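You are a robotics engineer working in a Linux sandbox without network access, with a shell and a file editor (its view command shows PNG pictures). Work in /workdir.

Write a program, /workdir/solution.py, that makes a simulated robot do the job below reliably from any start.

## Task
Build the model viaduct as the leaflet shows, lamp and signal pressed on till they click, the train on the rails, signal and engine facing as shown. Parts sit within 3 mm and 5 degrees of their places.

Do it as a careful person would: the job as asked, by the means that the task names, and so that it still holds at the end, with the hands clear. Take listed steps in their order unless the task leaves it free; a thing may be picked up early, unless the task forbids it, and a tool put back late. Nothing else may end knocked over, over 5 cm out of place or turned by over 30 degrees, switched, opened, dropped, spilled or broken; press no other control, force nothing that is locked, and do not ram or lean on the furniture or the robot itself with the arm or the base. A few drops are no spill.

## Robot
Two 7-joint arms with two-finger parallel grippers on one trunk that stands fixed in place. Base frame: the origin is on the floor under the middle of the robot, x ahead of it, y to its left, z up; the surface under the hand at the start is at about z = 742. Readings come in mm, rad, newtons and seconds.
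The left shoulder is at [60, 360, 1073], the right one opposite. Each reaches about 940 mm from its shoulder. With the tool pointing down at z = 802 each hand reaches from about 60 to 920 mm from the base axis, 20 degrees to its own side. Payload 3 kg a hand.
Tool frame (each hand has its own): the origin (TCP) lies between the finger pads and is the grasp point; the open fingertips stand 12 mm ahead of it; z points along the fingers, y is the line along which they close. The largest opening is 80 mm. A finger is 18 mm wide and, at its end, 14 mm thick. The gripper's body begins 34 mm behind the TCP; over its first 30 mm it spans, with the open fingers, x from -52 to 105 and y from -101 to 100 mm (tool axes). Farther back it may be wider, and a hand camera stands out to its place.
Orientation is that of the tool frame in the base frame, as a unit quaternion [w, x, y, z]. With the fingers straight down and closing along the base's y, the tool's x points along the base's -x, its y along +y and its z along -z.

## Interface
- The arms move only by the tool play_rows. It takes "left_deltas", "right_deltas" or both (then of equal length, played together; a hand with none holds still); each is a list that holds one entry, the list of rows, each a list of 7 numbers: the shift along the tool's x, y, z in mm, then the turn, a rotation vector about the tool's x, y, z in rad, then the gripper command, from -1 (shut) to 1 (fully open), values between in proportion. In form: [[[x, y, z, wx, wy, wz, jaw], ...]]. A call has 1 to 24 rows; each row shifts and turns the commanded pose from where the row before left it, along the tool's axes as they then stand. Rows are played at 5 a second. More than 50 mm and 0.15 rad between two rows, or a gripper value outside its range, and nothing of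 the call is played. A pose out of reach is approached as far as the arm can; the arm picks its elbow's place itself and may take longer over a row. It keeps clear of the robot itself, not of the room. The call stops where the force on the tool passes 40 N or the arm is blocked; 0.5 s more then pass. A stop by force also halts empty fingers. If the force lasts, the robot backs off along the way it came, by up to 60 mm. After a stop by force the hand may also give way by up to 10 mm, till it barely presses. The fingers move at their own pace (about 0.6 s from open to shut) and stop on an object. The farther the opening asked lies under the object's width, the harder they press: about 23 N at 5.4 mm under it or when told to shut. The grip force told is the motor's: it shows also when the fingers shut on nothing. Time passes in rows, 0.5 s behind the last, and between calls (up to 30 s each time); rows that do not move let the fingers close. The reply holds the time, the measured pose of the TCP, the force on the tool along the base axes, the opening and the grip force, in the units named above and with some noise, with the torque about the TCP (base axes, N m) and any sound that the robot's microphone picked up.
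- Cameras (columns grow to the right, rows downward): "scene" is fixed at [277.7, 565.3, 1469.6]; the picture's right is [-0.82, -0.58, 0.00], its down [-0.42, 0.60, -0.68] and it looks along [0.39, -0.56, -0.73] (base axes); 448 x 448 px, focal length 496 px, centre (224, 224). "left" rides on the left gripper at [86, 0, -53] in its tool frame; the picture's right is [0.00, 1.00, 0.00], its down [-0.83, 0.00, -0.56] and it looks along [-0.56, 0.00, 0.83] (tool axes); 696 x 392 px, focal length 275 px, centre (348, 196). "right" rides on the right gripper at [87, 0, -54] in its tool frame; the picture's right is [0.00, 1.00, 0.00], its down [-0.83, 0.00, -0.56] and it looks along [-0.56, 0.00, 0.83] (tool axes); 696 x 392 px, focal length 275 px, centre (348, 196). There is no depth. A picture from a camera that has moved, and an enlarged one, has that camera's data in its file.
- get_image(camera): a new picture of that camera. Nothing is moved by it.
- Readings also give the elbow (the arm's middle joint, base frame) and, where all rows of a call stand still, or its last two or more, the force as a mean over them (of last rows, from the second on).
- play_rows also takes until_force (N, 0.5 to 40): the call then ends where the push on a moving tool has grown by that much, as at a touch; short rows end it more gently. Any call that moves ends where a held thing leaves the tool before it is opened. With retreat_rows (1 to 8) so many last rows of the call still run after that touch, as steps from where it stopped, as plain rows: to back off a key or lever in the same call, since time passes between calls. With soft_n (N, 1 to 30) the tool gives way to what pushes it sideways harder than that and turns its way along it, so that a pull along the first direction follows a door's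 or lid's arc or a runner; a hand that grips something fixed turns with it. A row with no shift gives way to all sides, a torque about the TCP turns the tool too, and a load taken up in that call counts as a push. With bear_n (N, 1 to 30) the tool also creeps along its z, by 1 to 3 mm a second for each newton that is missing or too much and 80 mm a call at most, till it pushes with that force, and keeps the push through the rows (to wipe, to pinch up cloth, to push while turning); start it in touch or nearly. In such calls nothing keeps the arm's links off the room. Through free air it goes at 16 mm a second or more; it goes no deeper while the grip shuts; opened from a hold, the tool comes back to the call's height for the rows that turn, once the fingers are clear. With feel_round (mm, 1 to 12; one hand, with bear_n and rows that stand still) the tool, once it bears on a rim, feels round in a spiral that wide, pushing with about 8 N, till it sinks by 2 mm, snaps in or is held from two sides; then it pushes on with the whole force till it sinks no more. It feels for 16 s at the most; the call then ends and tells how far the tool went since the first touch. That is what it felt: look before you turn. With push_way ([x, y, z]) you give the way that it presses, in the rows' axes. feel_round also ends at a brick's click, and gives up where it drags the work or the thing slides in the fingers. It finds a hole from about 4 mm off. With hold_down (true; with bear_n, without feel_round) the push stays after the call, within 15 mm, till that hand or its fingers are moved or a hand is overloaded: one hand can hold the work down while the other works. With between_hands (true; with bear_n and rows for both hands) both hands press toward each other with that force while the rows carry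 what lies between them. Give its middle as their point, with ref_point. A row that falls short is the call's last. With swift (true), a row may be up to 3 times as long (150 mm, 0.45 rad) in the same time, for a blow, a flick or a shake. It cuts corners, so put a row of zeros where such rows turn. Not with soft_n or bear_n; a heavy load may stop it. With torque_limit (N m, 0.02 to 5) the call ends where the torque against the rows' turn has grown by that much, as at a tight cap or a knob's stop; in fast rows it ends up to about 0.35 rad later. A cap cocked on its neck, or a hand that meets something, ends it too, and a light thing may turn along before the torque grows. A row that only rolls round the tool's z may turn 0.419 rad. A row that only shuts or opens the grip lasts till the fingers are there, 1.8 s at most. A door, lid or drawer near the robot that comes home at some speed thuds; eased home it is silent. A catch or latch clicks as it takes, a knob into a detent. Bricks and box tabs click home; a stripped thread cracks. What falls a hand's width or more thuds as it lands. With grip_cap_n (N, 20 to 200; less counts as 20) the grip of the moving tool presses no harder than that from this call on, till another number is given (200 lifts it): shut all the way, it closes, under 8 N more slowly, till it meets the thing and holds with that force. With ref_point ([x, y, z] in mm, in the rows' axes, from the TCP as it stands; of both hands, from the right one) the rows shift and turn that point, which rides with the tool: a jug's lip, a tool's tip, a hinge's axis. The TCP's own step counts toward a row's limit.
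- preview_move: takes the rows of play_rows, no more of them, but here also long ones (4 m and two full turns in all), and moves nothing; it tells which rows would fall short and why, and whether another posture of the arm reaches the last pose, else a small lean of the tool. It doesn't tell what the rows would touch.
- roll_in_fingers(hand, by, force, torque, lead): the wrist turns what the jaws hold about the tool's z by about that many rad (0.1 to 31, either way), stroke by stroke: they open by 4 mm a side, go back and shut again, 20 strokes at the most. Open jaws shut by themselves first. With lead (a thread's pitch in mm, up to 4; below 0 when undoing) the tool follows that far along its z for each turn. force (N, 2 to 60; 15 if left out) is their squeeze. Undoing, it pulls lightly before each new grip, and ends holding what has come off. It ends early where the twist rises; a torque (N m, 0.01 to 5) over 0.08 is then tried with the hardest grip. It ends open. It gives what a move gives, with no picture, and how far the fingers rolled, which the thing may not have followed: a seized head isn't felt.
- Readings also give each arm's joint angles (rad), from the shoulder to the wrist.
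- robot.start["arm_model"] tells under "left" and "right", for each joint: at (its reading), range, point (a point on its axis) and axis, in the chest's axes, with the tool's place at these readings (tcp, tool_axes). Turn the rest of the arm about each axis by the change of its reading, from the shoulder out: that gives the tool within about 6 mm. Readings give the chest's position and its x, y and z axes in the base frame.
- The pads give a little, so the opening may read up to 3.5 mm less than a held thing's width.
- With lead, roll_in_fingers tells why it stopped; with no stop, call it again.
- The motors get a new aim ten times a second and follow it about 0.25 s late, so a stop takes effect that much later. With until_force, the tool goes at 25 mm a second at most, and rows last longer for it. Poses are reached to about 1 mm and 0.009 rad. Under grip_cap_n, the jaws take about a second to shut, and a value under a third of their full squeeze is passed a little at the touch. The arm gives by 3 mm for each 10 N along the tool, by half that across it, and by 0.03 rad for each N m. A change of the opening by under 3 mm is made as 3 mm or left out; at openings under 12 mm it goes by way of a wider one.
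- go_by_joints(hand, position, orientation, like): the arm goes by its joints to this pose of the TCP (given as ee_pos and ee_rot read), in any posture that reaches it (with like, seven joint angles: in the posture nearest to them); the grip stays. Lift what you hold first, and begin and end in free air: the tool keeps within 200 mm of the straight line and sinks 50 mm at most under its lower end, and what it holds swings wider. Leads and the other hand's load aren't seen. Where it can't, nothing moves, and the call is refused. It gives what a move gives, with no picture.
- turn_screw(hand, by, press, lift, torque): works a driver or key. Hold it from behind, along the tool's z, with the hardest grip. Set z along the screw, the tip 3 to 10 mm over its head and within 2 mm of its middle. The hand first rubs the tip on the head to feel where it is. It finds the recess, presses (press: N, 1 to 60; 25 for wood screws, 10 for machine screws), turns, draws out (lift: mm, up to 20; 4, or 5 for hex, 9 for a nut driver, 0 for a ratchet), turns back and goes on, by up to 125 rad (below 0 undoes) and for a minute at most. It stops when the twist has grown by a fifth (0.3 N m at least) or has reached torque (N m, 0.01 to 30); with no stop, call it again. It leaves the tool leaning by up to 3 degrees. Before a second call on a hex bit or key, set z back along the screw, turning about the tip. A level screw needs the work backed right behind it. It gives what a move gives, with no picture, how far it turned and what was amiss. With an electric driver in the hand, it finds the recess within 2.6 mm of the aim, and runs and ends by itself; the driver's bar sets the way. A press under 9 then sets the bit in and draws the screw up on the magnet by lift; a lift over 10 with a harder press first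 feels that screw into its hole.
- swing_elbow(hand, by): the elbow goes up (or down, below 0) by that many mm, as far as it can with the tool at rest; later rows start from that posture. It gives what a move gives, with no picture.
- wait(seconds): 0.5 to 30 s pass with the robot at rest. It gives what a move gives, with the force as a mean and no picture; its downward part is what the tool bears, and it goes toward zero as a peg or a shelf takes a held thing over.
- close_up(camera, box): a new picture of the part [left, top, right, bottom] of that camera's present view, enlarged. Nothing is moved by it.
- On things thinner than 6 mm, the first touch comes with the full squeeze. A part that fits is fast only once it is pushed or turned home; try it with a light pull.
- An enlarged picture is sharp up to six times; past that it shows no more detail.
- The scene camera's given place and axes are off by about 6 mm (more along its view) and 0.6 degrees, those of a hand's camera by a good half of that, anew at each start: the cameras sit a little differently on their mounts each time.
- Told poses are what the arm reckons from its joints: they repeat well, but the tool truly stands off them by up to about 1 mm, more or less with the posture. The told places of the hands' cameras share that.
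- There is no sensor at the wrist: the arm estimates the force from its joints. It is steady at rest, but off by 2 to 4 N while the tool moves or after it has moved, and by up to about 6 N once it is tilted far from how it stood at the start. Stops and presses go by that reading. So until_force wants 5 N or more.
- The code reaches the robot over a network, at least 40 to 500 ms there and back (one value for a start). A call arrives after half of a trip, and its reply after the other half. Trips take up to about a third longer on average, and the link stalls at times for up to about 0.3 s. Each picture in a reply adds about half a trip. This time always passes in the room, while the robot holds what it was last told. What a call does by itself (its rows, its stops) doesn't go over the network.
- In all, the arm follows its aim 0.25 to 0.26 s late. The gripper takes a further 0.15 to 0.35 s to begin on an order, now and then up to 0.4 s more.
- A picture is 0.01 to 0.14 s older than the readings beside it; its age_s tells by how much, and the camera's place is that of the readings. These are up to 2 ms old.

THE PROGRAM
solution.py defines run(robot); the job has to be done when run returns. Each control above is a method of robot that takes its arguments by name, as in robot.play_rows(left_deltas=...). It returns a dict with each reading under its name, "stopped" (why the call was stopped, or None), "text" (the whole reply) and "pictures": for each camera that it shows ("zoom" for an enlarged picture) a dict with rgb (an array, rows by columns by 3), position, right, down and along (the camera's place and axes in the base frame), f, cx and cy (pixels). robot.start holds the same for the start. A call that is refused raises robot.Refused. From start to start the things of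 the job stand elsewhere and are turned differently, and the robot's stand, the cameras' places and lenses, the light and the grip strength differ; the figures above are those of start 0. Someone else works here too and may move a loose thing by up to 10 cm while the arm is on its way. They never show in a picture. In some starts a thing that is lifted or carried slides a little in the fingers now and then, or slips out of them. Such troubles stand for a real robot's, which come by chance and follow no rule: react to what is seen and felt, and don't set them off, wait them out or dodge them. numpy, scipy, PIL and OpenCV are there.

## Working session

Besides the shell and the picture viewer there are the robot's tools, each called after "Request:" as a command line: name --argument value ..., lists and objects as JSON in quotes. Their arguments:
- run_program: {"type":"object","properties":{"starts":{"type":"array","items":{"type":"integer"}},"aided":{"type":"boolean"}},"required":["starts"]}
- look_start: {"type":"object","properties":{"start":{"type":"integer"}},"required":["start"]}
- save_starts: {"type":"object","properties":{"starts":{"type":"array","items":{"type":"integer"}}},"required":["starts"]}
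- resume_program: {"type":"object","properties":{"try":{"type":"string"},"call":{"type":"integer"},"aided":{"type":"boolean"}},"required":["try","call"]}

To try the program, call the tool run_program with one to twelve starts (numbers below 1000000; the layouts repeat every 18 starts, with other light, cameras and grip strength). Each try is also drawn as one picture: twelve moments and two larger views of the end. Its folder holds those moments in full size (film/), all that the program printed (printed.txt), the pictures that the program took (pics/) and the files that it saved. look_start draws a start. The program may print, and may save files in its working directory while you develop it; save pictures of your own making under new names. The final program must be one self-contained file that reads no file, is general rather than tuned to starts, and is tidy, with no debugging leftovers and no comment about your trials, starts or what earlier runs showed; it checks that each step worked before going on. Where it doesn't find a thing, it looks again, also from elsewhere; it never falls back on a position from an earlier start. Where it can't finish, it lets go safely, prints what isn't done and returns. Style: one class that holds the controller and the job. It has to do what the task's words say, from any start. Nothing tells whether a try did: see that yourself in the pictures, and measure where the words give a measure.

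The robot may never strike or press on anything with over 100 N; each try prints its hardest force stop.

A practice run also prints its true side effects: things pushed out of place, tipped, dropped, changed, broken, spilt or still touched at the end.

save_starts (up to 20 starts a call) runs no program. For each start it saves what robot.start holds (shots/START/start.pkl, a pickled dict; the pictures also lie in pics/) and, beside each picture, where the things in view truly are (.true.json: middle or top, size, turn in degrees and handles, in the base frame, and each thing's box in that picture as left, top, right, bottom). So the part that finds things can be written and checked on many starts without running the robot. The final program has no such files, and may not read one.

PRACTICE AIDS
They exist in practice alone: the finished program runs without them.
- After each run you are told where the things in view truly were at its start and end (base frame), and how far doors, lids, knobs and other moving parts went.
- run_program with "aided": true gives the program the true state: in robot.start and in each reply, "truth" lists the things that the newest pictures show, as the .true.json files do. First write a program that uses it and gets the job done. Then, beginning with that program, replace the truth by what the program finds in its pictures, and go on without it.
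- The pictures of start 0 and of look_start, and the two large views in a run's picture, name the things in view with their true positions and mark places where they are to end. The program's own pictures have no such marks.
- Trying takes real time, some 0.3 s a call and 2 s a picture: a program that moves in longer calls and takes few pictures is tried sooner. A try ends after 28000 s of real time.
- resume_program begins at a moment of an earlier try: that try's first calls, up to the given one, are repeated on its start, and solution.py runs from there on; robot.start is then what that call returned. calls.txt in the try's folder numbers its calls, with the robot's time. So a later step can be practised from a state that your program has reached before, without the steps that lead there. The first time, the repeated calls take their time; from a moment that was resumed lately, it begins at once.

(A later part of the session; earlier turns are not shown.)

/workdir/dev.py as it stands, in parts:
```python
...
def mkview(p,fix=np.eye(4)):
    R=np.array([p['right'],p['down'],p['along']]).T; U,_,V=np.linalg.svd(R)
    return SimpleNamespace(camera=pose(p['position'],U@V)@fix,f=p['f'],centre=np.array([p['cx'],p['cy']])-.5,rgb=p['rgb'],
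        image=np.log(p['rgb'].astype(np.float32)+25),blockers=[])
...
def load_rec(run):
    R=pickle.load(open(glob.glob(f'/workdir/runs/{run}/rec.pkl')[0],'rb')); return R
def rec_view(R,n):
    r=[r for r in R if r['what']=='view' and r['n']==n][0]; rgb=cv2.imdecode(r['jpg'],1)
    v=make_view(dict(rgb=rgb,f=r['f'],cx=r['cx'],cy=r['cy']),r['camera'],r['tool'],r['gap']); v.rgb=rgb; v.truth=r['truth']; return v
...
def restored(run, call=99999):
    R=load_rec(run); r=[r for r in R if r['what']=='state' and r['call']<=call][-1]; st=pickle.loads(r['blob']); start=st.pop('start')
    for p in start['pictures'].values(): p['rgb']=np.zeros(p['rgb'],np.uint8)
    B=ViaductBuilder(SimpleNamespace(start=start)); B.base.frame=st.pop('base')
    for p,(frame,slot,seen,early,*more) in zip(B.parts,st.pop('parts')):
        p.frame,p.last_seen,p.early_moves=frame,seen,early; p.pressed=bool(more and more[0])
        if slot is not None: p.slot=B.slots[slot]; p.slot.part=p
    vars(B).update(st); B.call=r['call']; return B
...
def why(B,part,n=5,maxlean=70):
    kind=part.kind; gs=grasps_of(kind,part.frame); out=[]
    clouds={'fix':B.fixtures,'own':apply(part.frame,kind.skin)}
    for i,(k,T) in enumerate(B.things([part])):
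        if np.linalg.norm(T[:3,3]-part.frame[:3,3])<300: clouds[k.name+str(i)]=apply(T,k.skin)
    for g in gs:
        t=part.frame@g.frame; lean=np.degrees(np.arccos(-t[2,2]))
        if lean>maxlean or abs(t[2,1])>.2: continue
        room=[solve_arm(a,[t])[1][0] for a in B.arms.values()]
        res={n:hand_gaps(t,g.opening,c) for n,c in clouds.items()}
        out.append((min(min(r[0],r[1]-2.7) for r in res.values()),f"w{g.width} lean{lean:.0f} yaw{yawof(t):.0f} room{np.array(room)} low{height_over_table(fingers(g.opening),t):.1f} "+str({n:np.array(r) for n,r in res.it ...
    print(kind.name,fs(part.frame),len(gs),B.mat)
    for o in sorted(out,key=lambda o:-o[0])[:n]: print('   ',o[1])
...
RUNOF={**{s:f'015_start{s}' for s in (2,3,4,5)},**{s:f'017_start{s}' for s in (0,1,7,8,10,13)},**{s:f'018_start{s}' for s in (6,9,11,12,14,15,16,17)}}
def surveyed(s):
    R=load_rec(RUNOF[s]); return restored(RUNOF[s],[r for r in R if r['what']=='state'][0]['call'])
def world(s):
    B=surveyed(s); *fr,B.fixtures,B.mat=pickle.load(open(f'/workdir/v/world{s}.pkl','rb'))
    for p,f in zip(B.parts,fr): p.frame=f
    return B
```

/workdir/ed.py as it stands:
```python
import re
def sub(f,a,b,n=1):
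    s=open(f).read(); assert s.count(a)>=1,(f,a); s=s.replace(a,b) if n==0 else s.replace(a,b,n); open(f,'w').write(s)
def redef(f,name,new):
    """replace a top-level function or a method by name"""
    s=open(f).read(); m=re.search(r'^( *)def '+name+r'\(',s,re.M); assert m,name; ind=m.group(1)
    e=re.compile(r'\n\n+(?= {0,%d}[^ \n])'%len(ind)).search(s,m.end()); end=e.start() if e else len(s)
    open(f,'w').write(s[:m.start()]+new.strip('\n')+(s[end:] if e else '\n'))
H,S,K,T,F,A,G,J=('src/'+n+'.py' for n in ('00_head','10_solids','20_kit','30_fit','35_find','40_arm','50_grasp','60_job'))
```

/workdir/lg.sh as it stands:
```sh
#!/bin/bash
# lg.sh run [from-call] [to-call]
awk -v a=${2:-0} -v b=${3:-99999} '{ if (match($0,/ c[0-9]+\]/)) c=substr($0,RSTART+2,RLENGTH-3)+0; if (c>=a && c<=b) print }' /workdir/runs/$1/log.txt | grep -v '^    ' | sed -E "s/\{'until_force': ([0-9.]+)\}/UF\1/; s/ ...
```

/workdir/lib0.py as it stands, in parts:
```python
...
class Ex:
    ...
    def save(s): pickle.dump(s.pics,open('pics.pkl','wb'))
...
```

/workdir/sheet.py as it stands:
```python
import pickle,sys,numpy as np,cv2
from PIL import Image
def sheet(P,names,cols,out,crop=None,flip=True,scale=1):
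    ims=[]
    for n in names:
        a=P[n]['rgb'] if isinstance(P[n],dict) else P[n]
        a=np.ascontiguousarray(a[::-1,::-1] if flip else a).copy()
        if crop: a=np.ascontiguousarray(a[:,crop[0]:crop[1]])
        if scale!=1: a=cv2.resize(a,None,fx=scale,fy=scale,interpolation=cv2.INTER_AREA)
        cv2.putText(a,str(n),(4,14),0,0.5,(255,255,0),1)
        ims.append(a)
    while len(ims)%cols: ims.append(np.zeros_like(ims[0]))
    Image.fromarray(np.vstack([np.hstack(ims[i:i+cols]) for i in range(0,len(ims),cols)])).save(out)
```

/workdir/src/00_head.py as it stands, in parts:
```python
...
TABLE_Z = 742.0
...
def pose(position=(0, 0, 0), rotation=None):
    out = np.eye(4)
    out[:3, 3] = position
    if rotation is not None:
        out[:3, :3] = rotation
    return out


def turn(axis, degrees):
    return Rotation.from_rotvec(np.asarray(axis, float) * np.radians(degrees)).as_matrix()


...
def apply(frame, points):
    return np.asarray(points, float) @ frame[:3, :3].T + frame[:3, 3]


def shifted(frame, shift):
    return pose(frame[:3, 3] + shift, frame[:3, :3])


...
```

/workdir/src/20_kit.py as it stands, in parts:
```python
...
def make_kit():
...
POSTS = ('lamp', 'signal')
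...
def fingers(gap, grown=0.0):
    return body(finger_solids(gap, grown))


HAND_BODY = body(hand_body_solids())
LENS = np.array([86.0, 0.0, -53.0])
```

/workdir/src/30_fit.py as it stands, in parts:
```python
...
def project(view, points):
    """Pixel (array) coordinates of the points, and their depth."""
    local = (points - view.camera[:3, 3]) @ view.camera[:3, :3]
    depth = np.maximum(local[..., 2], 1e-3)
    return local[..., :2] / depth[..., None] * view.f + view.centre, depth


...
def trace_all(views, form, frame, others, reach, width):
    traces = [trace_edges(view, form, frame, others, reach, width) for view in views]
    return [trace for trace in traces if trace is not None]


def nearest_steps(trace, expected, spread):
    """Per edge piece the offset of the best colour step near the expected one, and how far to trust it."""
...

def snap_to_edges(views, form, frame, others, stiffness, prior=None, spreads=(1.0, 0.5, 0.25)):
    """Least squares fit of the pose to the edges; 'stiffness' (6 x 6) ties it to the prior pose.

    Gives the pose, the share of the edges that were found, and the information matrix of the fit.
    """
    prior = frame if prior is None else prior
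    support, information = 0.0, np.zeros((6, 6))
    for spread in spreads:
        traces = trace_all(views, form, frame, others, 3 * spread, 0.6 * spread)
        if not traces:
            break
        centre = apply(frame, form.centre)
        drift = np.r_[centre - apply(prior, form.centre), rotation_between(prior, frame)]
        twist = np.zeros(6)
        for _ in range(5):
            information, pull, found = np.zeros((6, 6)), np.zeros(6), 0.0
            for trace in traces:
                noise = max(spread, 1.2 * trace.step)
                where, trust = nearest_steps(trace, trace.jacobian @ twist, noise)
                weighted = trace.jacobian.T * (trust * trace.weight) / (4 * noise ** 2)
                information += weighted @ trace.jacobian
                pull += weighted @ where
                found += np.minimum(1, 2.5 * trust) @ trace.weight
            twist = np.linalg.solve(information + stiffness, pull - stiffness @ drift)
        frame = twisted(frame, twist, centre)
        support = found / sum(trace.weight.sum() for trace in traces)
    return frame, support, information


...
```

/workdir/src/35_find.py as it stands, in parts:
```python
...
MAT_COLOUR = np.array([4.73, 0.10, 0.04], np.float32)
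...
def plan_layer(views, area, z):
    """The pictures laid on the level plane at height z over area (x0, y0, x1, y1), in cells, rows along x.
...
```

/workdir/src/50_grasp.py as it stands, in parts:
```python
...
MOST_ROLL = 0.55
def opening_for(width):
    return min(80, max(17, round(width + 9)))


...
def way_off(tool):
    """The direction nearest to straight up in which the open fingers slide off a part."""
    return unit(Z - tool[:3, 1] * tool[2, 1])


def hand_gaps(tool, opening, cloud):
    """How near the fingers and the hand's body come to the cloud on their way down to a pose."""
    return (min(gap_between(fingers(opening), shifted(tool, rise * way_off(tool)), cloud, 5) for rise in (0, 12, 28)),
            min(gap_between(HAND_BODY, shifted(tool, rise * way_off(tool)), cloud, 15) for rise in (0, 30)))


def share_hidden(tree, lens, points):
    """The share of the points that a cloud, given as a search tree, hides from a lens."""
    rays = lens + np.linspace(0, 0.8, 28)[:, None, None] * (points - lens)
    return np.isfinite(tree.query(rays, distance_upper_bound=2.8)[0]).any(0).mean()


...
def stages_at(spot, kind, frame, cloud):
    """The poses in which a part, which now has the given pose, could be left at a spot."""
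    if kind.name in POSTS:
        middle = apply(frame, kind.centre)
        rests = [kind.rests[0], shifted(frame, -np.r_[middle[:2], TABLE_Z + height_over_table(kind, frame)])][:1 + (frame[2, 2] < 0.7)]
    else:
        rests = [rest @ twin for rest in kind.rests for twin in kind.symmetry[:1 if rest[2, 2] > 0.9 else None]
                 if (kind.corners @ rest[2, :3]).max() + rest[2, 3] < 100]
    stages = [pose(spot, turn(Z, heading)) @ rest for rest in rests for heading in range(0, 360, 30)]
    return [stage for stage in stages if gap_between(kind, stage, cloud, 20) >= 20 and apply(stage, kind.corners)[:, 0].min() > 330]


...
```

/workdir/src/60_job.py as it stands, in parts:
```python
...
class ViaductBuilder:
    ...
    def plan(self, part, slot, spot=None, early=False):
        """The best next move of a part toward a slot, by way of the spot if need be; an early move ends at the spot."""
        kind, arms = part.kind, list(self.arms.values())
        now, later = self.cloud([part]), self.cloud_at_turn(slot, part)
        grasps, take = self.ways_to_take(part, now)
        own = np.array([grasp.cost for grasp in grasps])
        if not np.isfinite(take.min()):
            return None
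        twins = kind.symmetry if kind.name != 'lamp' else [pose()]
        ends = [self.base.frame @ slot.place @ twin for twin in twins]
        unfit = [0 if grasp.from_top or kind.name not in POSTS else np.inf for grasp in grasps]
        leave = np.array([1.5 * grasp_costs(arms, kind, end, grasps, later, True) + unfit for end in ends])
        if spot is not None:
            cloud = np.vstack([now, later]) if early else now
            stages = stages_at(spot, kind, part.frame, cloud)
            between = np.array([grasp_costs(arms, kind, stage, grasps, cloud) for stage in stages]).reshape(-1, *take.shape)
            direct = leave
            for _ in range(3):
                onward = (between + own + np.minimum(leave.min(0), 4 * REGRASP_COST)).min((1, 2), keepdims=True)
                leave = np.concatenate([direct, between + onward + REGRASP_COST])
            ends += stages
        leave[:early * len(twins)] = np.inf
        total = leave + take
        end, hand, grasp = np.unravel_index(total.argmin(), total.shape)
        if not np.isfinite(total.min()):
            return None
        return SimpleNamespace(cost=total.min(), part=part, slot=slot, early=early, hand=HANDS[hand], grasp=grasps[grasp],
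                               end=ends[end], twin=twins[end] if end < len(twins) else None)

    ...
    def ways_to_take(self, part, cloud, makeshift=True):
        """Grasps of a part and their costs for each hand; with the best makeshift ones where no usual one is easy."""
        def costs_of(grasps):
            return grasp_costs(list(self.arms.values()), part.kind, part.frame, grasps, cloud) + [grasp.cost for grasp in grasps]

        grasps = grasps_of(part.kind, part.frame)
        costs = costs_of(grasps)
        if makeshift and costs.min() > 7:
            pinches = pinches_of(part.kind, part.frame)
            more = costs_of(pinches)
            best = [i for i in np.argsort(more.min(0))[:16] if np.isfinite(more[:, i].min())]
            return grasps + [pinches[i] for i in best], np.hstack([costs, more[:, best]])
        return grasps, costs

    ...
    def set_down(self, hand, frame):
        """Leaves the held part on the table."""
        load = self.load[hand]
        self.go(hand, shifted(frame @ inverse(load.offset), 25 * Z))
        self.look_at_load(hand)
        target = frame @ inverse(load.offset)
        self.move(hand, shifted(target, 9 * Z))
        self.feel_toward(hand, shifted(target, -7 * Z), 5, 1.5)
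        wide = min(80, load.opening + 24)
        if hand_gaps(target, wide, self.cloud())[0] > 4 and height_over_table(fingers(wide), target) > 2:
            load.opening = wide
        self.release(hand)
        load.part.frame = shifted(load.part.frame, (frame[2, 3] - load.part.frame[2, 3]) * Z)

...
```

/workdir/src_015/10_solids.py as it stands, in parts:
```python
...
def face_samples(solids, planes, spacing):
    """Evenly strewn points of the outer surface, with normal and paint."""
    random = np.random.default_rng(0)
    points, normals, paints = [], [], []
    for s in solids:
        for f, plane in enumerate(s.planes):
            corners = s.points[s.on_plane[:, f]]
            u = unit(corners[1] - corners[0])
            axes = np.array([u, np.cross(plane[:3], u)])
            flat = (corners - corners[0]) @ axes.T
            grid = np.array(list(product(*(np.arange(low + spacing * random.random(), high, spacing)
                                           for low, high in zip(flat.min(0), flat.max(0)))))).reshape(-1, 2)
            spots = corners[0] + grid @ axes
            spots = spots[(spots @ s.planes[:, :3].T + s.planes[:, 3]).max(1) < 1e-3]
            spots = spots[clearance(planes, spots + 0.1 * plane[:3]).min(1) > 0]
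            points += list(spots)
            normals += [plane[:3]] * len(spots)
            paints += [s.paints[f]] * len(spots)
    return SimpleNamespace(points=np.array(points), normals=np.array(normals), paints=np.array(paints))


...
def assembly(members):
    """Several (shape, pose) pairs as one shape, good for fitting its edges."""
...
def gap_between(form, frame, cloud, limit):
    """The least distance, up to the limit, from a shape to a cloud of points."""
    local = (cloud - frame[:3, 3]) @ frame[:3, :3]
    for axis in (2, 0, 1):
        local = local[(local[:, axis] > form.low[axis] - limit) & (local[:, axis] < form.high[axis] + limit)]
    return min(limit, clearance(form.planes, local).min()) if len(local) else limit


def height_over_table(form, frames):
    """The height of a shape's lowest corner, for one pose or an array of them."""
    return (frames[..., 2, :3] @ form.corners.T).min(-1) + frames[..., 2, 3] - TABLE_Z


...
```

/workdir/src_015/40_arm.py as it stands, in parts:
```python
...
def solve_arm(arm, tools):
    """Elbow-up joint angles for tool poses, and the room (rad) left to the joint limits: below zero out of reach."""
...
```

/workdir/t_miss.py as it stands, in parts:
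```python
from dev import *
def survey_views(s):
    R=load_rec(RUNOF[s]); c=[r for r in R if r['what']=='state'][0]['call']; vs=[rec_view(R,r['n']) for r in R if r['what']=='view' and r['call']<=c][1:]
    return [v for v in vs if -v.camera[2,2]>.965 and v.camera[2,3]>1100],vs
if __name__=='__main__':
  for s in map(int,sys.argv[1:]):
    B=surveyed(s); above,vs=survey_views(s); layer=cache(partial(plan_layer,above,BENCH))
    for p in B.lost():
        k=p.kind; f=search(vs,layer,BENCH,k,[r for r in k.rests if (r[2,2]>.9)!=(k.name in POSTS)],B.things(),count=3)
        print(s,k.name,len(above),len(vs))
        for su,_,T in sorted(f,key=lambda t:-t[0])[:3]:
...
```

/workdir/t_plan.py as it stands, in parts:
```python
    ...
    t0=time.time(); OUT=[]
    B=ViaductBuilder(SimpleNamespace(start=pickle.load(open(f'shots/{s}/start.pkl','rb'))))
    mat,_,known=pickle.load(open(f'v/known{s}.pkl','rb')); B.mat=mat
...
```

```bash
cd /workdir; for r in runs/01[2-7]_*; do n=$(basename $r); [ -f $r/log.txt ] || continue; for c in $(grep 'slipped' $r/log.txt | sed -E 's/.* c([0-9]+)\].*/\1/'); do echo "== $n $c"; W=170 ./lg.sh $n $((c-4)) $c | grep -E 'play|MISHAP' | sed -E 's/ err \[[^]]*\] [0-9.]+//'; done; done
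```

```text
== 012_start3 167
[c163] play l 4 UF10 t=382 [384.5 -28.8 860.9] F [0.8, -1.6, 1.1] gap 22.00 
[c164] play l 10 UF7 t=384 [385.1 -28.6 826.1] F [1.5, 0.0, -0.7] gap 22.00 
[c165] play l 1 t=385 [385.1 -28.6 825.9] F [1.6, 0.1, -0.6] gap 12.90 
[c166] play l 5 t=387 [384.4 -28.3 850.4] F [1.2, -1.6, -1.0] gap 12.90 
[c167] play l 24 t=390 [473.2 31.8 939.6] F [0.8, 1.1, -1.8] gap 0.00 STOP11: the held thing left the tool; the comma heard: thud
[c167] MISHAP the abutment slipped out of the fingers
== 012_start3 184
[c180] play l 5 UF10 t=427 [ 373.1 -184.4 861. ] F [1.4, 0.1, -1.0] gap 22.00 
[c181] play l 10 UF7 t=430 [ 372.4 -184.4 825.8] F [1.0, -1.8, -0.1] gap 22.00 
[c182] play l 1 t=431 [ 372.4 -184.3 826. ] F [1.5, -1.4, 0.4] gap 12.90 
[c183] play l 5 t=433 [ 372.9 -183.9 850.9] F [1.1, -0.4, -2.3] gap 12.90 
[c184] play l 24 t=435 [ 399.8 -149.5 910.6] F [0.5, -0.2, -1.3] gap 0.00 STOP9: the held thing left the tool; the comman heard: thud
[c184] MISHAP the abutment slipped out of the fingers
== 013_start3 78
[c74] play l 5 t=172 [700.6 280.4 854.5] F [-0.4, -0.5, -0.1] gap 12.90 
[c75] play l 24 t=178 [686.8 -56.1 958.3] F [0.0, -0.2, -2.8] gap 12.90 
[c76] play l 7 t=180 [685.8 -82.9 868.3] F [-0.1, -1.5, -1.7] gap 12.90 
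[c78] play l 6 t=182 [ 703.1 -136. 867.5] F [0.8, -0.8, -1.2] gap 0.00 STOP6: the held thing left the tool; the comman 
[c78] MISHAP the abutment slipped out of the fingers
== 015_start3 727
[c724] play l 4 UF10 t=2092 [404.6 0.1 788.4] F [0.9, -0.6, -0.6] gap 38.80 
[c725] play l 9 UF7 t=2094 [405.1 -0. 753.5] F [1.4, 1.1, -1.7] gap 38.80 
[c726] play l 1 t=2096 [405. -0. 753.6] F [1.3, 1.0, -1.6] gap 30.10 
[c727] play l 5 t=2098 [404.8 0. 778.8] F [1.6, -0.8, -1.3] gap 0.00 STOP5: the held thing left the tool; the comman 
[c727] MISHAP the hut slipped out of the fingers
== 015_start3 767
[c764] play l 4 UF10 t=2217 [404.7 -0.6 789.8] F [-0.3, 0.0, -0.6] gap 38.80 
[c765] play l 10 UF7 t=2220 [404.4 -0.9 753.9] F [0.7, -1.2, -1.4] gap 38.80 
[c766] play l 1 t=2222 [404.4 -0.9 753.9] F [0.8, -1.2, -1.4] gap 30.10 
[c767] play l 5 t=2224 [404.7 -1.1 779.2] F [-0.7, -1.0, -1.0] gap 0.00 STOP5: the held thing left the tool; the comman 
[c767] MISHAP the hut slipped out of the fingers
== 015_start6 74
[c70] play l 4 UF10 t=193 [769.4 294.2 865.5] F [-0.1, 0.4, 1.4] gap 22.10 
[c71] play l 9 UF7 t=196 [770.6 294.2 830.4] F [1.0, 0.9, 1.2] gap 22.10 
[c72] play l 1 t=197 [770.5 294.1 830.4] F [-0.2, -0.1, 0.9] gap 13.10 
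[c73] play l 5 t=199 [770.6 293.9 856. ] F [1.0, 1.9, -1.1] gap 13.10 
[c74] play l 24 t=201 [769.9 294.6 909.6] F [0.6, -0.3, 0.0] gap 0.00 STOP4: the held thing left the tool; the comman 
[c74] MISHAP the abutment slipped out of the fingers
== 017_start1 90
[c86] play l 4 UF10 t=213 [654.1 204.1 863.4] F [-1.0, 0.3, -0.6] gap 22.00 
[c87] play l 10 UF7 t=215 [653.8 203.5 827.4] F [-0.2, 1.2, 0.8] gap 22.00 
[c88] play l 1 t=217 [653.8 203.5 827.6] F [0.1, 1.3, 1.1] gap 12.90 
[c89] play l 5 t=219 [654. 204.3 853.1] F [-0.4, 0.9, -0.3] gap 12.90 
[c90] play l 20 t=222 [646.8 115.5 957.8] F [-0.1, -0.2, 1.5] gap 0.00 STOP8: the held thing left the tool; the comman heard: thud
[c90] MISHAP the abutment slipped out of the fingers
== 017_start10 54
[c51] play l 4 UF10 t=163 [905.5 297.2 863. ] F [-0.5, -2.4, 1.3] gap 21.80 
[c52] play l 9 UF7 t=166 [905.4 297.1 828.5] F [-0.7, -1.0, 1.4] gap 21.80 
[c53] play l 1 t=167 [905.3 297.1 828.5] F [-0.8, -1.0, 1.6] gap 13.30 
[c54] play l 5 t=169 [905. 296.7 853.4] F [0.8, -1.4, 1.5] gap 0.00 STOP5: the held thing left the tool; the comman 
[c54] MISHAP the abutment slipped out of the fingers
== 017_start10 161
[c157] play l 4 UF10 t=496 [785.9 143.3 861.5] F [0.2, -1.5, 1.5] gap 22.20 
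[c158] play l 9 UF7 t=499 [785.9 143.4 827.3] F [0.9, -1.6, 1.6] gap 22.20 
[c159] play l 1 t=500 [785.9 143.4 827.5] F [0.6, -1.5, 1.8] gap 13.30 
[c160] play l 5 t=502 [785.7 143.2 851.3] F [0.8, -1.4, -2.0] gap 13.30 
[c161] play l 6 t=504 [805.2 111.2 865.9] F [-1.1, 0.3, 1.5] gap 0.00 STOP6: the held thing left the tool; the comman 
[c161] MISHAP the abutment slipped out of the fingers
== 017_start13 269
[c265] play r 4 UF10 t=556 [378.8 40.2 790. ] F [0.2, 2.5, -0.5] gap 67.10 
[c266] play r 9 UF7 t=559 [379.2 39.9 755. ] F [0.5, -0.1, -0.6] gap 67.10 
[c267] play r 1 t=561 [379.2 39.8 755.1] F [0.5, 0.0, -0.5] gap 57.70 
[c268] play r 5 t=562 [379. 39.8 780.1] F [1.5, 1.1, -1.9] gap 47.60 STOP5: the held thing left the tool; the comma 
[c269] play r 8 t=565 [585.5 16.8 883.5] F [-1.2, -1.5, -0.1] gap 0.00 
[c269] MISHAP the deck slipped out of the fingers
== 017_start8 185
[c181] play l 4 UF10 t=426 [634.9 121.7 800.1] F [0.9, -2.0, 0.3] gap 39.40 
[c182] play l 9 UF7 t=428 [634.1 121.8 766. ] F [2.4, -1.0, -0.8] gap 39.40 
[c183] play l 1 t=429 [634. 121.8 766.3] F [1.7, -1.9, -0.5] gap 29.40 
[c184] play l 5 t=431 [634.2 122.1 791. ] F [2.9, -1.2, -0.6] gap 29.40 
[c185] play l 24 t=432 [634. 122.1 888. ] F [1.8, 0.1, -0.9] gap 0.00 STOP5: the held thing left the tool; the comman 
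[c185] MISHAP the hut slipped out of the fingers
== 017_start8 581
[c578] play l 4 UF10 t=1365 [554.8 -30.1 795.7] F [1.1, 0.4, -1.2] gap 30.10 
[c579] play l 10 UF7 t=1367 [555.3 -30.3 760.9] F [0.7, -1.1, -0.6] gap 30.10 
[c580] play l 1 t=1368 [554.9 -30.4 761.1] F [1.2, -1.1, 0.2] gap 20.10 
[c581] play l 5 t=1370 [554.4 -29.5 785.8] F [0.3, -1.0, -1.1] gap 0.00 STOP5: the held thing left the tool; the comman 
[c581] MISHAP the hut slipped out of the fingers
```

```bash
cd /workdir; cp -r src src_018; python - <<'E'
from ed import *
sub(T,'''            information, pull, found = np.zeros((6, 6)), np.zeros(6), 0.0
''','''            information, pull, found = np.zeros((6, 6)), np.zeros(6), []
''')
sub(T,'''                found += np.minimum(1, 2.5 * trust) @ trace.weight
''','''                found.append(np.minimum(1, 2.5 * trust))
''')
sub(T,'''        support = found / sum(trace.weight.sum() for trace in traces)
''','''        support = share_found(form, traces, np.concatenate(found))
''')
sub(T,'''def snap_to_edges(''','''def share_found(form, traces, found):
    """The share of the edges that were found; those of each direction count, so that a few long lines won't do."""
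    weight = np.concatenate([trace.weight for trace in traces])
    direction = np.abs(form.edges.half[np.concatenate([trace.index for trace in traces])]).argmax(1)
    amount = np.bincount(direction, weight)
    share = (np.bincount(direction, weight * found) + 2 * np.average(found, weights=weight)) / (amount + 2)
    return np.exp(np.average(np.log(share + 0.01), weights=amount ** 0.35))


def snap_to_edges(''')
E
cat > t_refit.py <<'E'
from dev import *
kit=make_kit()
for run in sys.argv[1:]:
    R=load_rec(run); out={}
    for r in R:
        if r['what'] in ('loose','built','load','site'):
            v=rec_view(R,r['n']); v.blockers+= [(kit[n],p) for n,p in r['blockers'] if r['what']=='site']
            if r['what']=='site':
                f=assembly([(kit[n],p) for n,p in r['members']])
            else: f=kit[r['name']]
            tr=trace_all([v],f,r['frame'],[],1.2,.24)
            if not tr: continue
            found=np.minimum(1,2.5*nearest_steps(tr[0],np.zeros(len(tr[0].weight)),max(.4,1.2*tr[0].step))[1])
            a,b=np.average(found,weights=tr[0].weight),share_found(f,tr,found)
            out.setdefault((r['what'],r['name']),[]).append(((b/a)**2,r['sure']*(b/a)**2))
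    print(run,' '.join(f'{k[0]}:{k[1][:4]} {min(x[0] for x in v):.2f}/{min(x[1] for x in v):.2f}' for k,v in sorted(out.items())))
E
OMP_NUM_THREADS=1 python t_refit.py 017_start13 017_start7
```

```text
017_start13 built:abut 1.02/0.88 built:arch 0.90/0.88 built:deck 0.97/0.77 built:engi 1.03/0.81 built:hut 1.07/0.73 built:lamp 1.02/0.96 built:para 1.00/0.66 built:pier 1.05/0.95 built:sign 1.02/0.87 built:trac 0.84/0.73 built:wago 1.03/0.86 load:abut 1.02/0.69 load:arch 1.00/0.69 load:deck 1.02/0.90 load:engi 1.03/0.66 load:hut 1.02/0.93 load:lamp 1.02/0.65 load:para 0.82/0.33 load:pier 1.05/0.73 load:sign 1.02/0.82 load:trac 0.99/0.77 load:wago 1.02/0.68 loose:abut 1.01/0.87 loose:arch 1.02/0.99 loose:deck 0.89/0.67 loose:engi 1.02/0.00 loose:hut 1.02/0.94 loose:lamp 1.02/0.86 loose:para 1.00/0.97 loose:pier 1.02/0.87 loose:sign 1.02/0.88 loose:trac 1.00/0.94 loose:wago 1.07/0.63 site:asm 0.80/0.65
017_start7 built:abut 1.03/0.86 built:arch 0.94/0.84 built:deck 0.93/0.70 built:hut 1.05/0.87 built:lamp 1.02/0.92 built:para 0.95/0.58 built:pier 1.04/0.96 built:trac 1.03/0.92 load:abut 1.02/0.61 load:arch 1.02/0.59 load:deck 1.02/0.93 load:hut 1.02/0.90 load:lamp 1.01/0.68 load:para 0.99/0.81 load:pier 1.06/0.69 load:trac 0.99/0.85 loose:abut 1.01/0.85 loose:arch 1.02/0.89 loose:deck 0.98/0.78 loose:hut 1.03/0.96 loose:lamp 1.02/0.76 loose:para 1.02/0.82 loose:pier 0.98/0.72 loose:trac 0.84/0.77 site:asm 0.84/0.63
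```

```bash
cd /workdir; python - <<'E'
from ed import *
redef(G,'pinches_of','''
def pinches_of(kind):
    """Makeshift grasps: between any two opposite faces, from all round, anywhere along the part, deep and shallow."""
    grasps = []
    for axis, angle in product((X, Y, Z), range(0, 360, 5)):
        approach = turn(axis, angle) @ np.roll(axis, 1)
        rotation = np.column_stack([np.cross(axis, approach), axis, approach])
        skin, faces, facing = kind.skin @ rotation, kind.faces.points @ rotation, kind.faces.normals @ axis
        for lever in (0, -4, 4, -8, 8, -13, 13, -20, 20, -30, 30, -42, 42, -54, 54):
            x = kind.centre @ rotation[:, 0] + lever
            strip, near = skin[np.abs(skin[:, 0] - x) < 10], np.abs(faces[:, 0] - x) < 8.5
            flanks = [faces[near & (sign * facing > 0.95)] for sign in (-1, 1)]
            for tips in strip[:, 2].min() + np.array([5, 9, 14, 20, 28]) if len(strip) else ():
                sides = np.sort(strip[strip[:, 2] < tips + 0.5, 1])[[0, -1]]
                touched = [flank[(np.abs(flank[:, 1] - y) < 0.7) & (np.abs(flank[:, 2] - tips + 10) < 9.5)] for flank, y in zip(flanks, sides)]
                area, width = min(map(len, touched)) * kind.faces.patch, sides[1] - sides[0]
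                if area > 20 and width < 72 and np.linalg.norm((touched[0].mean(0) - touched[1].mean(0))[::2]) < 4:
                    frame = pose(rotation @ (x, sides.mean(), tips - 12), rotation)
                    reach = np.linalg.norm((touched[0].mean(0) - kind.centre @ rotation)[::2])
                    grasps += [SimpleNamespace(frame=frame @ roll, width=width, opening=opening_for(width), from_top=False,
                                               cost=1.5 + reach / 25 + 120 / area) for roll in (pose(), pose(rotation=turn(Z, 180)))]
    return grasps


def ways_to_lie(kind):
    """The poses, about the origin, in which a part can safely be left on the table."""
    return [rest @ twin for rest in kind.rests for twin in kind.symmetry[:1 if rest[2, 2] > 0.9 else None]
            if (kind.corners @ rest[2, :3]).max() + rest[2, 3] < 100]


def best_for_each_move(kind, grasps, costs):
    """The best few grasps for each move between places, given by their rows of costs, and the part's ways to lie."""
    lying = [posture_costs(kind, shifted(rest, TABLE_Z * Z), grasps) for rest in ways_to_lie(kind)]
    own = np.array([grasp.cost for grasp in grasps])
    totals = (a + b + own for a, b in combinations([*costs, *lying], 2))
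    return [grasps[i] for i in sorted({i for total in totals for i in np.argsort(total)[:4] if np.isfinite(total[i])})]
''')
redef(G,'grasp_costs','''
def tools_for(frame, grasps):
    return frame @ np.array([grasp.frame for grasp in grasps]).reshape(-1, 4, 4)


def posture_costs(kind, frame, grasps):
    """What it costs, per grasp, that the hand leans and comes near the table; infinite where that goes too far."""
    tools = tools_for(frame, grasps)
    lean = np.degrees(np.arccos((-tools[:, 2, 2]).clip(-1, 1)))
    sunk = min(0, height_over_table(kind, frame))
    headroom = height_over_table(HAND_BODY, tools) - sunk
    fair = (lean < 68) & (np.abs(tools[:, 2, 1]) < MOST_ROLL) & (headroom > 3.5)
    for i in np.flatnonzero(fair):
        fair[i] = height_over_table(fingers(grasps[i].opening), tools[i]) - sunk > 0.3
    return np.where(fair, (lean / 25) ** 2 + 4 * (1 - headroom / 15).clip(0) ** 2, np.inf)


def reach_costs(arm, tools):
    """What it costs that the arm comes near its limits at tool poses or just above them; infinite out of reach."""
    _, room, joints = solve_arm(arm, np.concatenate([tools, tools + 50 * np.outer([0, 0, 1, 0], [0, 0, 0, 1])]))
    room = np.where(joints[:, 5, 0] > 270, room, -1).reshape(2, -1).min(0)
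    return np.where(room > 0.06, 3 * (1 - room / 0.35).clip(0) ** 2, np.inf)


def grasp_costs(arms, kind, frame, grasps, cloud, seating=False):
    """The cost, per hand and grasp, of taking or leaving a part at a pose; infinite where that can't be done.

    For seating a part the camera also has to see it from just above that pose.
    """
    tools = tools_for(frame, grasps)
    costs = np.tile(posture_costs(kind, frame, grasps), (len(arms), 1))
    fair = np.isfinite(costs[0])
    if not fair.any():
        return costs
    costs[:, fair] += [reach_costs(arm, tools[fair]) for arm in arms]
    cloud = cloud[np.linalg.norm(cloud - frame[:3, 3], axis=1) < 330 + kind.radius]
    tree = cKDTree(cloud) if seating else None
    skin = apply(shifted(frame, 12 * Z), kind.faces.points[::len(kind.faces.points) // 24])
    cloud = np.vstack([cloud, apply(frame, kind.skin)])
    for i in np.flatnonzero(np.isfinite(costs).any(0)):
        costs[:, i] += crowding(tools[i], grasps[i].opening, cloud)
        if seating and np.isfinite(costs[:, i]).any():
            costs[:, i] += 12 * share_hidden(tree, apply(tools[i], LENS) + 12 * Z, skin) ** 2
    return costs
''')
redef(G,'hand_gaps','''
def crowding(tool, opening, cloud):
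    """What it costs that the hand comes near the cloud on its way down to a pose; infinite if it may touch."""
    cost = 0.0
    for form, least, ample, rises in ((HAND_BODY, 3, 15, (0, 30)), (fingers(opening), 0.3, 5, (0, 12, 28))):
        gap = ample
        for rise in rises:
            gap = gap_between(form, shifted(tool, rise * way_off(tool)), cloud, gap)
            if gap < least:
                return np.inf
        cost += 4 * (1 - gap / ample) ** 2
    return cost
''')
sub(G,'''        rests = [rest @ twin for rest in kind.rests for twin in kind.symmetry[:1 if rest[2, 2] > 0.9 else None]
                 if (kind.corners @ rest[2, :3]).max() + rest[2, 3] < 100]
    stages''','''        rests = ways_to_lie(kind)
    stages''')
sub(S,"normals=np.array(normals), paints=np.array(paints))","normals=np.array(normals), paints=np.array(paints), patch=spacing ** 2)")
sub(J,"if hand_gaps(target, wide, self.cloud())[0] > 4 and","if crowding(target, wide, self.cloud()) < 2 and")
E
cat > d14.py <<'E'
from dev import *
B=world(10)
for n,k in B.kit.items():
    if n=='base': continue
    t0=time.time(); P=pinches_of(k); t1=time.time(); p=[p for p in B.parts if p.kind is k][0]
    c=grasp_costs(list(B.arms.values()),k,p.frame,P,B.cloud([p])) if P else np.zeros((2,0)); t2=time.time()
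    S=best_for_each_move(k,P,c) if P else []
    L=ways_to_lie(k); pc=[posture_costs(k,shifted(r,TABLE_Z*Z),P) for r in L]; own=np.array([g.cost for g in P])
    print(n,len(P),f'{t1-t0:.1f}s',np.isfinite(c).any(0).sum(),f'{t2-t1:.1f}s',len(S),f'{time.time()-t2:.1f}s',len(k.rests))
    if P and n not in POSTS:
        for r,a in zip(L,pc): print('    up',r[2,:3].round(1),np.array([(a+b+own).min() for b in pc]).round(0))
E
OMP_NUM_THREADS=1 python d14.py
```

```text
abutment 13086 0.7s 1650 2.7s 56 0.2s 6
    up [0. 0. 1.] [ 3.  9.  9.  9.  9. inf]
    up [-1.  0.  0.] [ 9.  2. inf 10. 10.  9.]
    up [1. 0. 0.] [ 9. inf  2. inf inf  9.]
    up [ 0. -1.  0.] [ 9. 10. inf  2. inf  9.]
    up [0. 1. 0.] [ 9. 10. inf inf  2.  9.]
    up [-0.  0. -1.] [inf  9.  9.  9.  9.  5.]
pier 12232 0.6s 1419 2.6s 64 0.2s 4
    up [0. 0. 1.] [ 4.  9.  9.  9.  9. inf inf]
    up [-1.  0.  0.] [ 9.  2. inf 10. 10. 10. 10.]
    up [1. 0. 0.] [ 9. inf  2. 11. 10. 10. 10.]
    up [ 0. -1.  0.] [ 9. 10. 11.  2. inf  9.  9.]
    up [-0.  1.  0.] [ 9. 10. 10. inf  2. 10. 10.]
    up [-0.  0. -1.] [inf 10. 10.  9. 10.  4.  4.]
    up [ 0.  0. -1.] [inf 10. 10.  9. 10.  4.  4.]
hut 6728 0.4s 401 1.1s 30 0.1s 4
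    up [0. 0. 1.] [ 2. inf inf 10. 10. inf inf]
    up [-1.  0.  0.] [inf  2. inf inf inf inf inf]
    up [1. 0. 0.] [inf inf  2. inf inf inf inf]
    up [ 0. -1.  0.] [10. inf inf  2. inf inf  4.]
    up [-0.  1.  0.] [10. inf inf inf  2.  4. inf]
    up [ 0.   0.6 -0.8] [inf inf inf inf  4.  2.  8.]
    up [ 0.  -0.6 -0.8] [inf inf inf  4. inf  8.  2.]
arch 14854 0.7s 3697 4.6s 77 0.3s 4
    up [0. 0. 1.] [ 2.  9.  9.  9.  9. inf inf]
    up [-1.  0.  0.] [ 9.  3. inf 10. 10. 10. 10.]
    up [1. 0. 0.] [ 9. inf  3. 10. 10. 10. 10.]
    up [ 0. -1.  0.] [ 9. 10. 10.  2. inf  9.  9.]
    up [-0.  1.  0.] [ 9. 10. 10. inf  2.  9.  9.]
    up [-0.  0. -1.] [inf 10. 10.  9.  9.  2.  2.]
    up [ 0.  0. -1.] [inf 10. 10.  9.  9.  2.  2.]
deck 14282 0.7s 1200 2.2s 11 0.1s 4
    up [0. 0. 1.] [ 2. inf inf inf]
    up [ 0. -1.  0.] [inf  3. inf inf]
    up [0. 1. 0.] [inf inf  3. inf]
    up [ 0.   0.1 -1. ] [inf inf inf  4.]
track 8598 0.5s 371 0.5s 14 0.1s 3
    up [0. 0. 1.] [ 3. inf inf inf inf]
    up [ 0. -1.  0.] [inf inf inf inf inf]
    up [-0.  1.  0.] [inf inf  4. inf inf]
    up [-0.  0. -1.] [inf inf inf  3.  3.]
    up [ 0.  0. -1.] [inf inf inf  3.  3.]
parapet 14280 0.6s 366 1.1s 8 0.2s 3
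    up [0. 0. 1.] [ 2. inf inf inf inf]
    up [ 0. -1.  0.] [inf  4. inf inf inf]
    up [-0.  1.  0.] [inf inf  4. inf inf]
    up [-0.  0. -1.] [inf inf inf  2.  2.]
    up [ 0.  0. -1.] [inf inf inf  2.  2.]
lamp 882 0.3s 42 0.1s 4 0.0s 2
signal 1520 0.3s 0 0.0s 4 0.0s 5
wagon 9428 0.5s 1649 2.3s 53 0.2s 4
    up [0. 0. 1.] [ 2. 10. 10. 12. 11. inf inf]
    up [-1.  0. -0.] [10.  2. inf 15. 16. 10. 10.]
    up [ 1.  0. -0.] [10. inf  2. 15. 16. 10. 10.]
    up [ 0. -1.  0.] [12. 15. 15.  2. inf 13. 13.]
    up [-0.  1.  0.] [11. 16. 16. inf  2. 12. 12.]
    up [-0.  0. -1.] [inf 10. 10. 13. 12.  2.  2.]
    up [ 0.  0. -1.] [inf 10. 10. 13. 12.  2.  2.]
engine 5800 0.4s 607 1.0s 37 0.1s 6
    up [0. 0. 1.] [ 2. 11. 10. 15. 15. inf]
    up [-1.   0.  -0.1] [11.  2. inf inf inf  8.]
    up [ 1.  0. -0.] [10. inf  2. inf inf  9.]
    up [-0. -1.  0.] [15. inf inf  3. inf 12.]
    up [-0.  1.  0.] [15. inf inf inf  3. 11.]
    up [ 0.  0. -1.] [inf  8.  9. 12. 11.  2.]
```

```bash
cd /workdir; cat > d13.py <<'E'
from dev import *
from t_miss import survey_views
ims=[]
for s in (0,13,10):
    B=surveyed(s); R=load_rec(RUNOF[s]); vs=[rec_view(R,r['n']) for r in R if r['what']=='view'][:21]; area=(150,-700,1150,700)
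    c,e,n=plan_layer(vs,area,740.); b=c+MAT_COLOUR
    g=b[...,0]+(b[...,2]-b[...,1])/3; rgb=np.exp(np.dstack([g+b[...,1],g,g-b[...,2]]))-25
    im=(rgb.clip(0,255)*(n>0)[...,None]).astype(np.uint8)[::-1,::-1].copy()
    for x in (200,300,400): cv2.putText(im,f'-{x}',(0,int((1150-x)/2)+4),0,.4,(0,255,255),1)
    ims.append(im)
Image.fromarray(np.vstack(ims)).save('v/far.png')
E
OMP_NUM_THREADS=1 python d13.py
```

```text
(no output)
```

View /workdir/v/far.png

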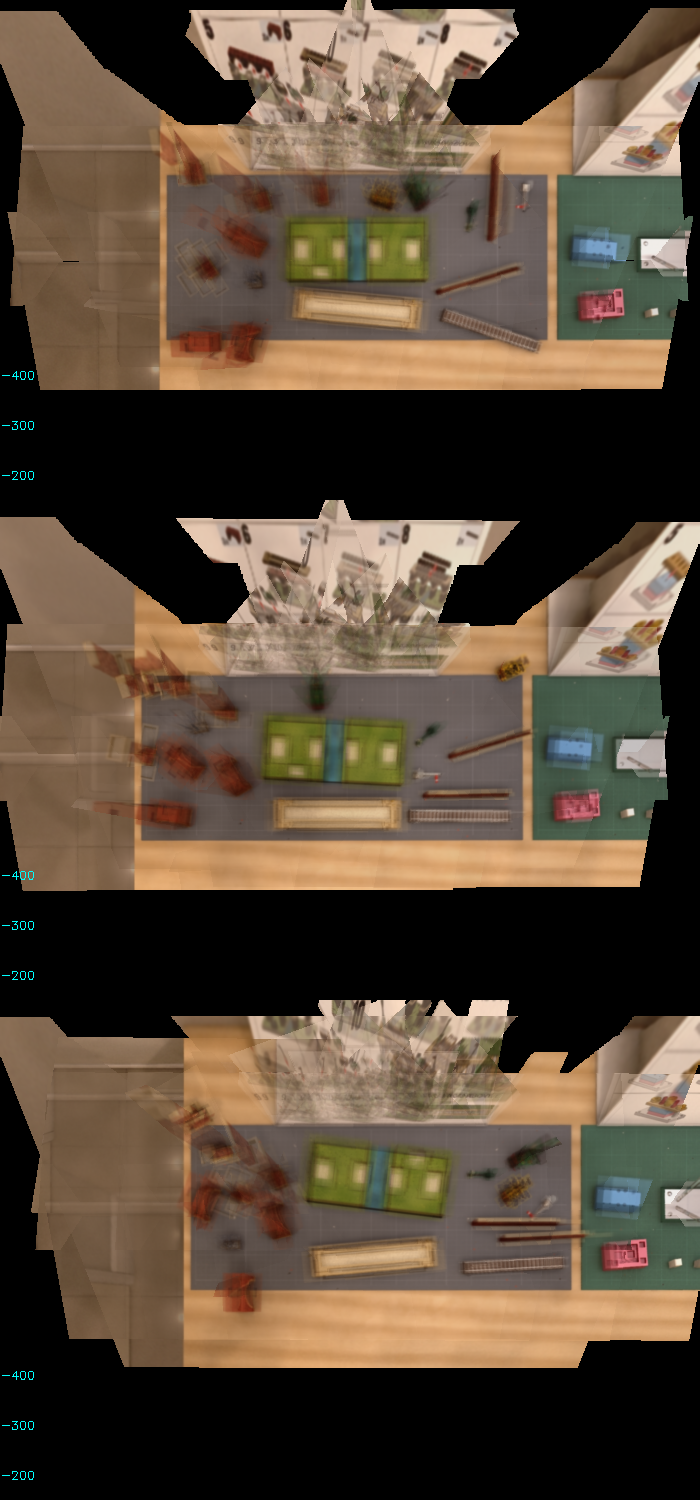

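```bash
cd /workdir; cat > d13.py <<'E'
from dev import *
ims=[]
for s in (0,10):
    st=pickle.load(open(f'shots/{s}/start.pkl','rb')); p=st['pictures']['scene']; v=mkview(p); B=world(s)
    xs,ys=np.meshgrid(np.arange(1000,50,-2.),np.arange(600,-700,-2.),indexing='ij'); px=project(v,np.dstack([xs,ys,0*xs+740]))[0].astype(np.float32)
    im=cv2.remap(p['rgb'],px,None,cv2.INTER_LINEAR)
    for x in range(100,700,50): cv2.putText(im,f'-{x}',(250,int((1000-x)/2)+4),0,.4,(0,255,255),1)
    ims.append(im); print(B.mat)
Image.fromarray(np.hstack(ims)).save('v/far.png')
E
OMP_NUM_THREADS=1 python d13.py
```

```text
[ 469. -395.  799.  365.]
[ 569. -443.  899.  317.]
```

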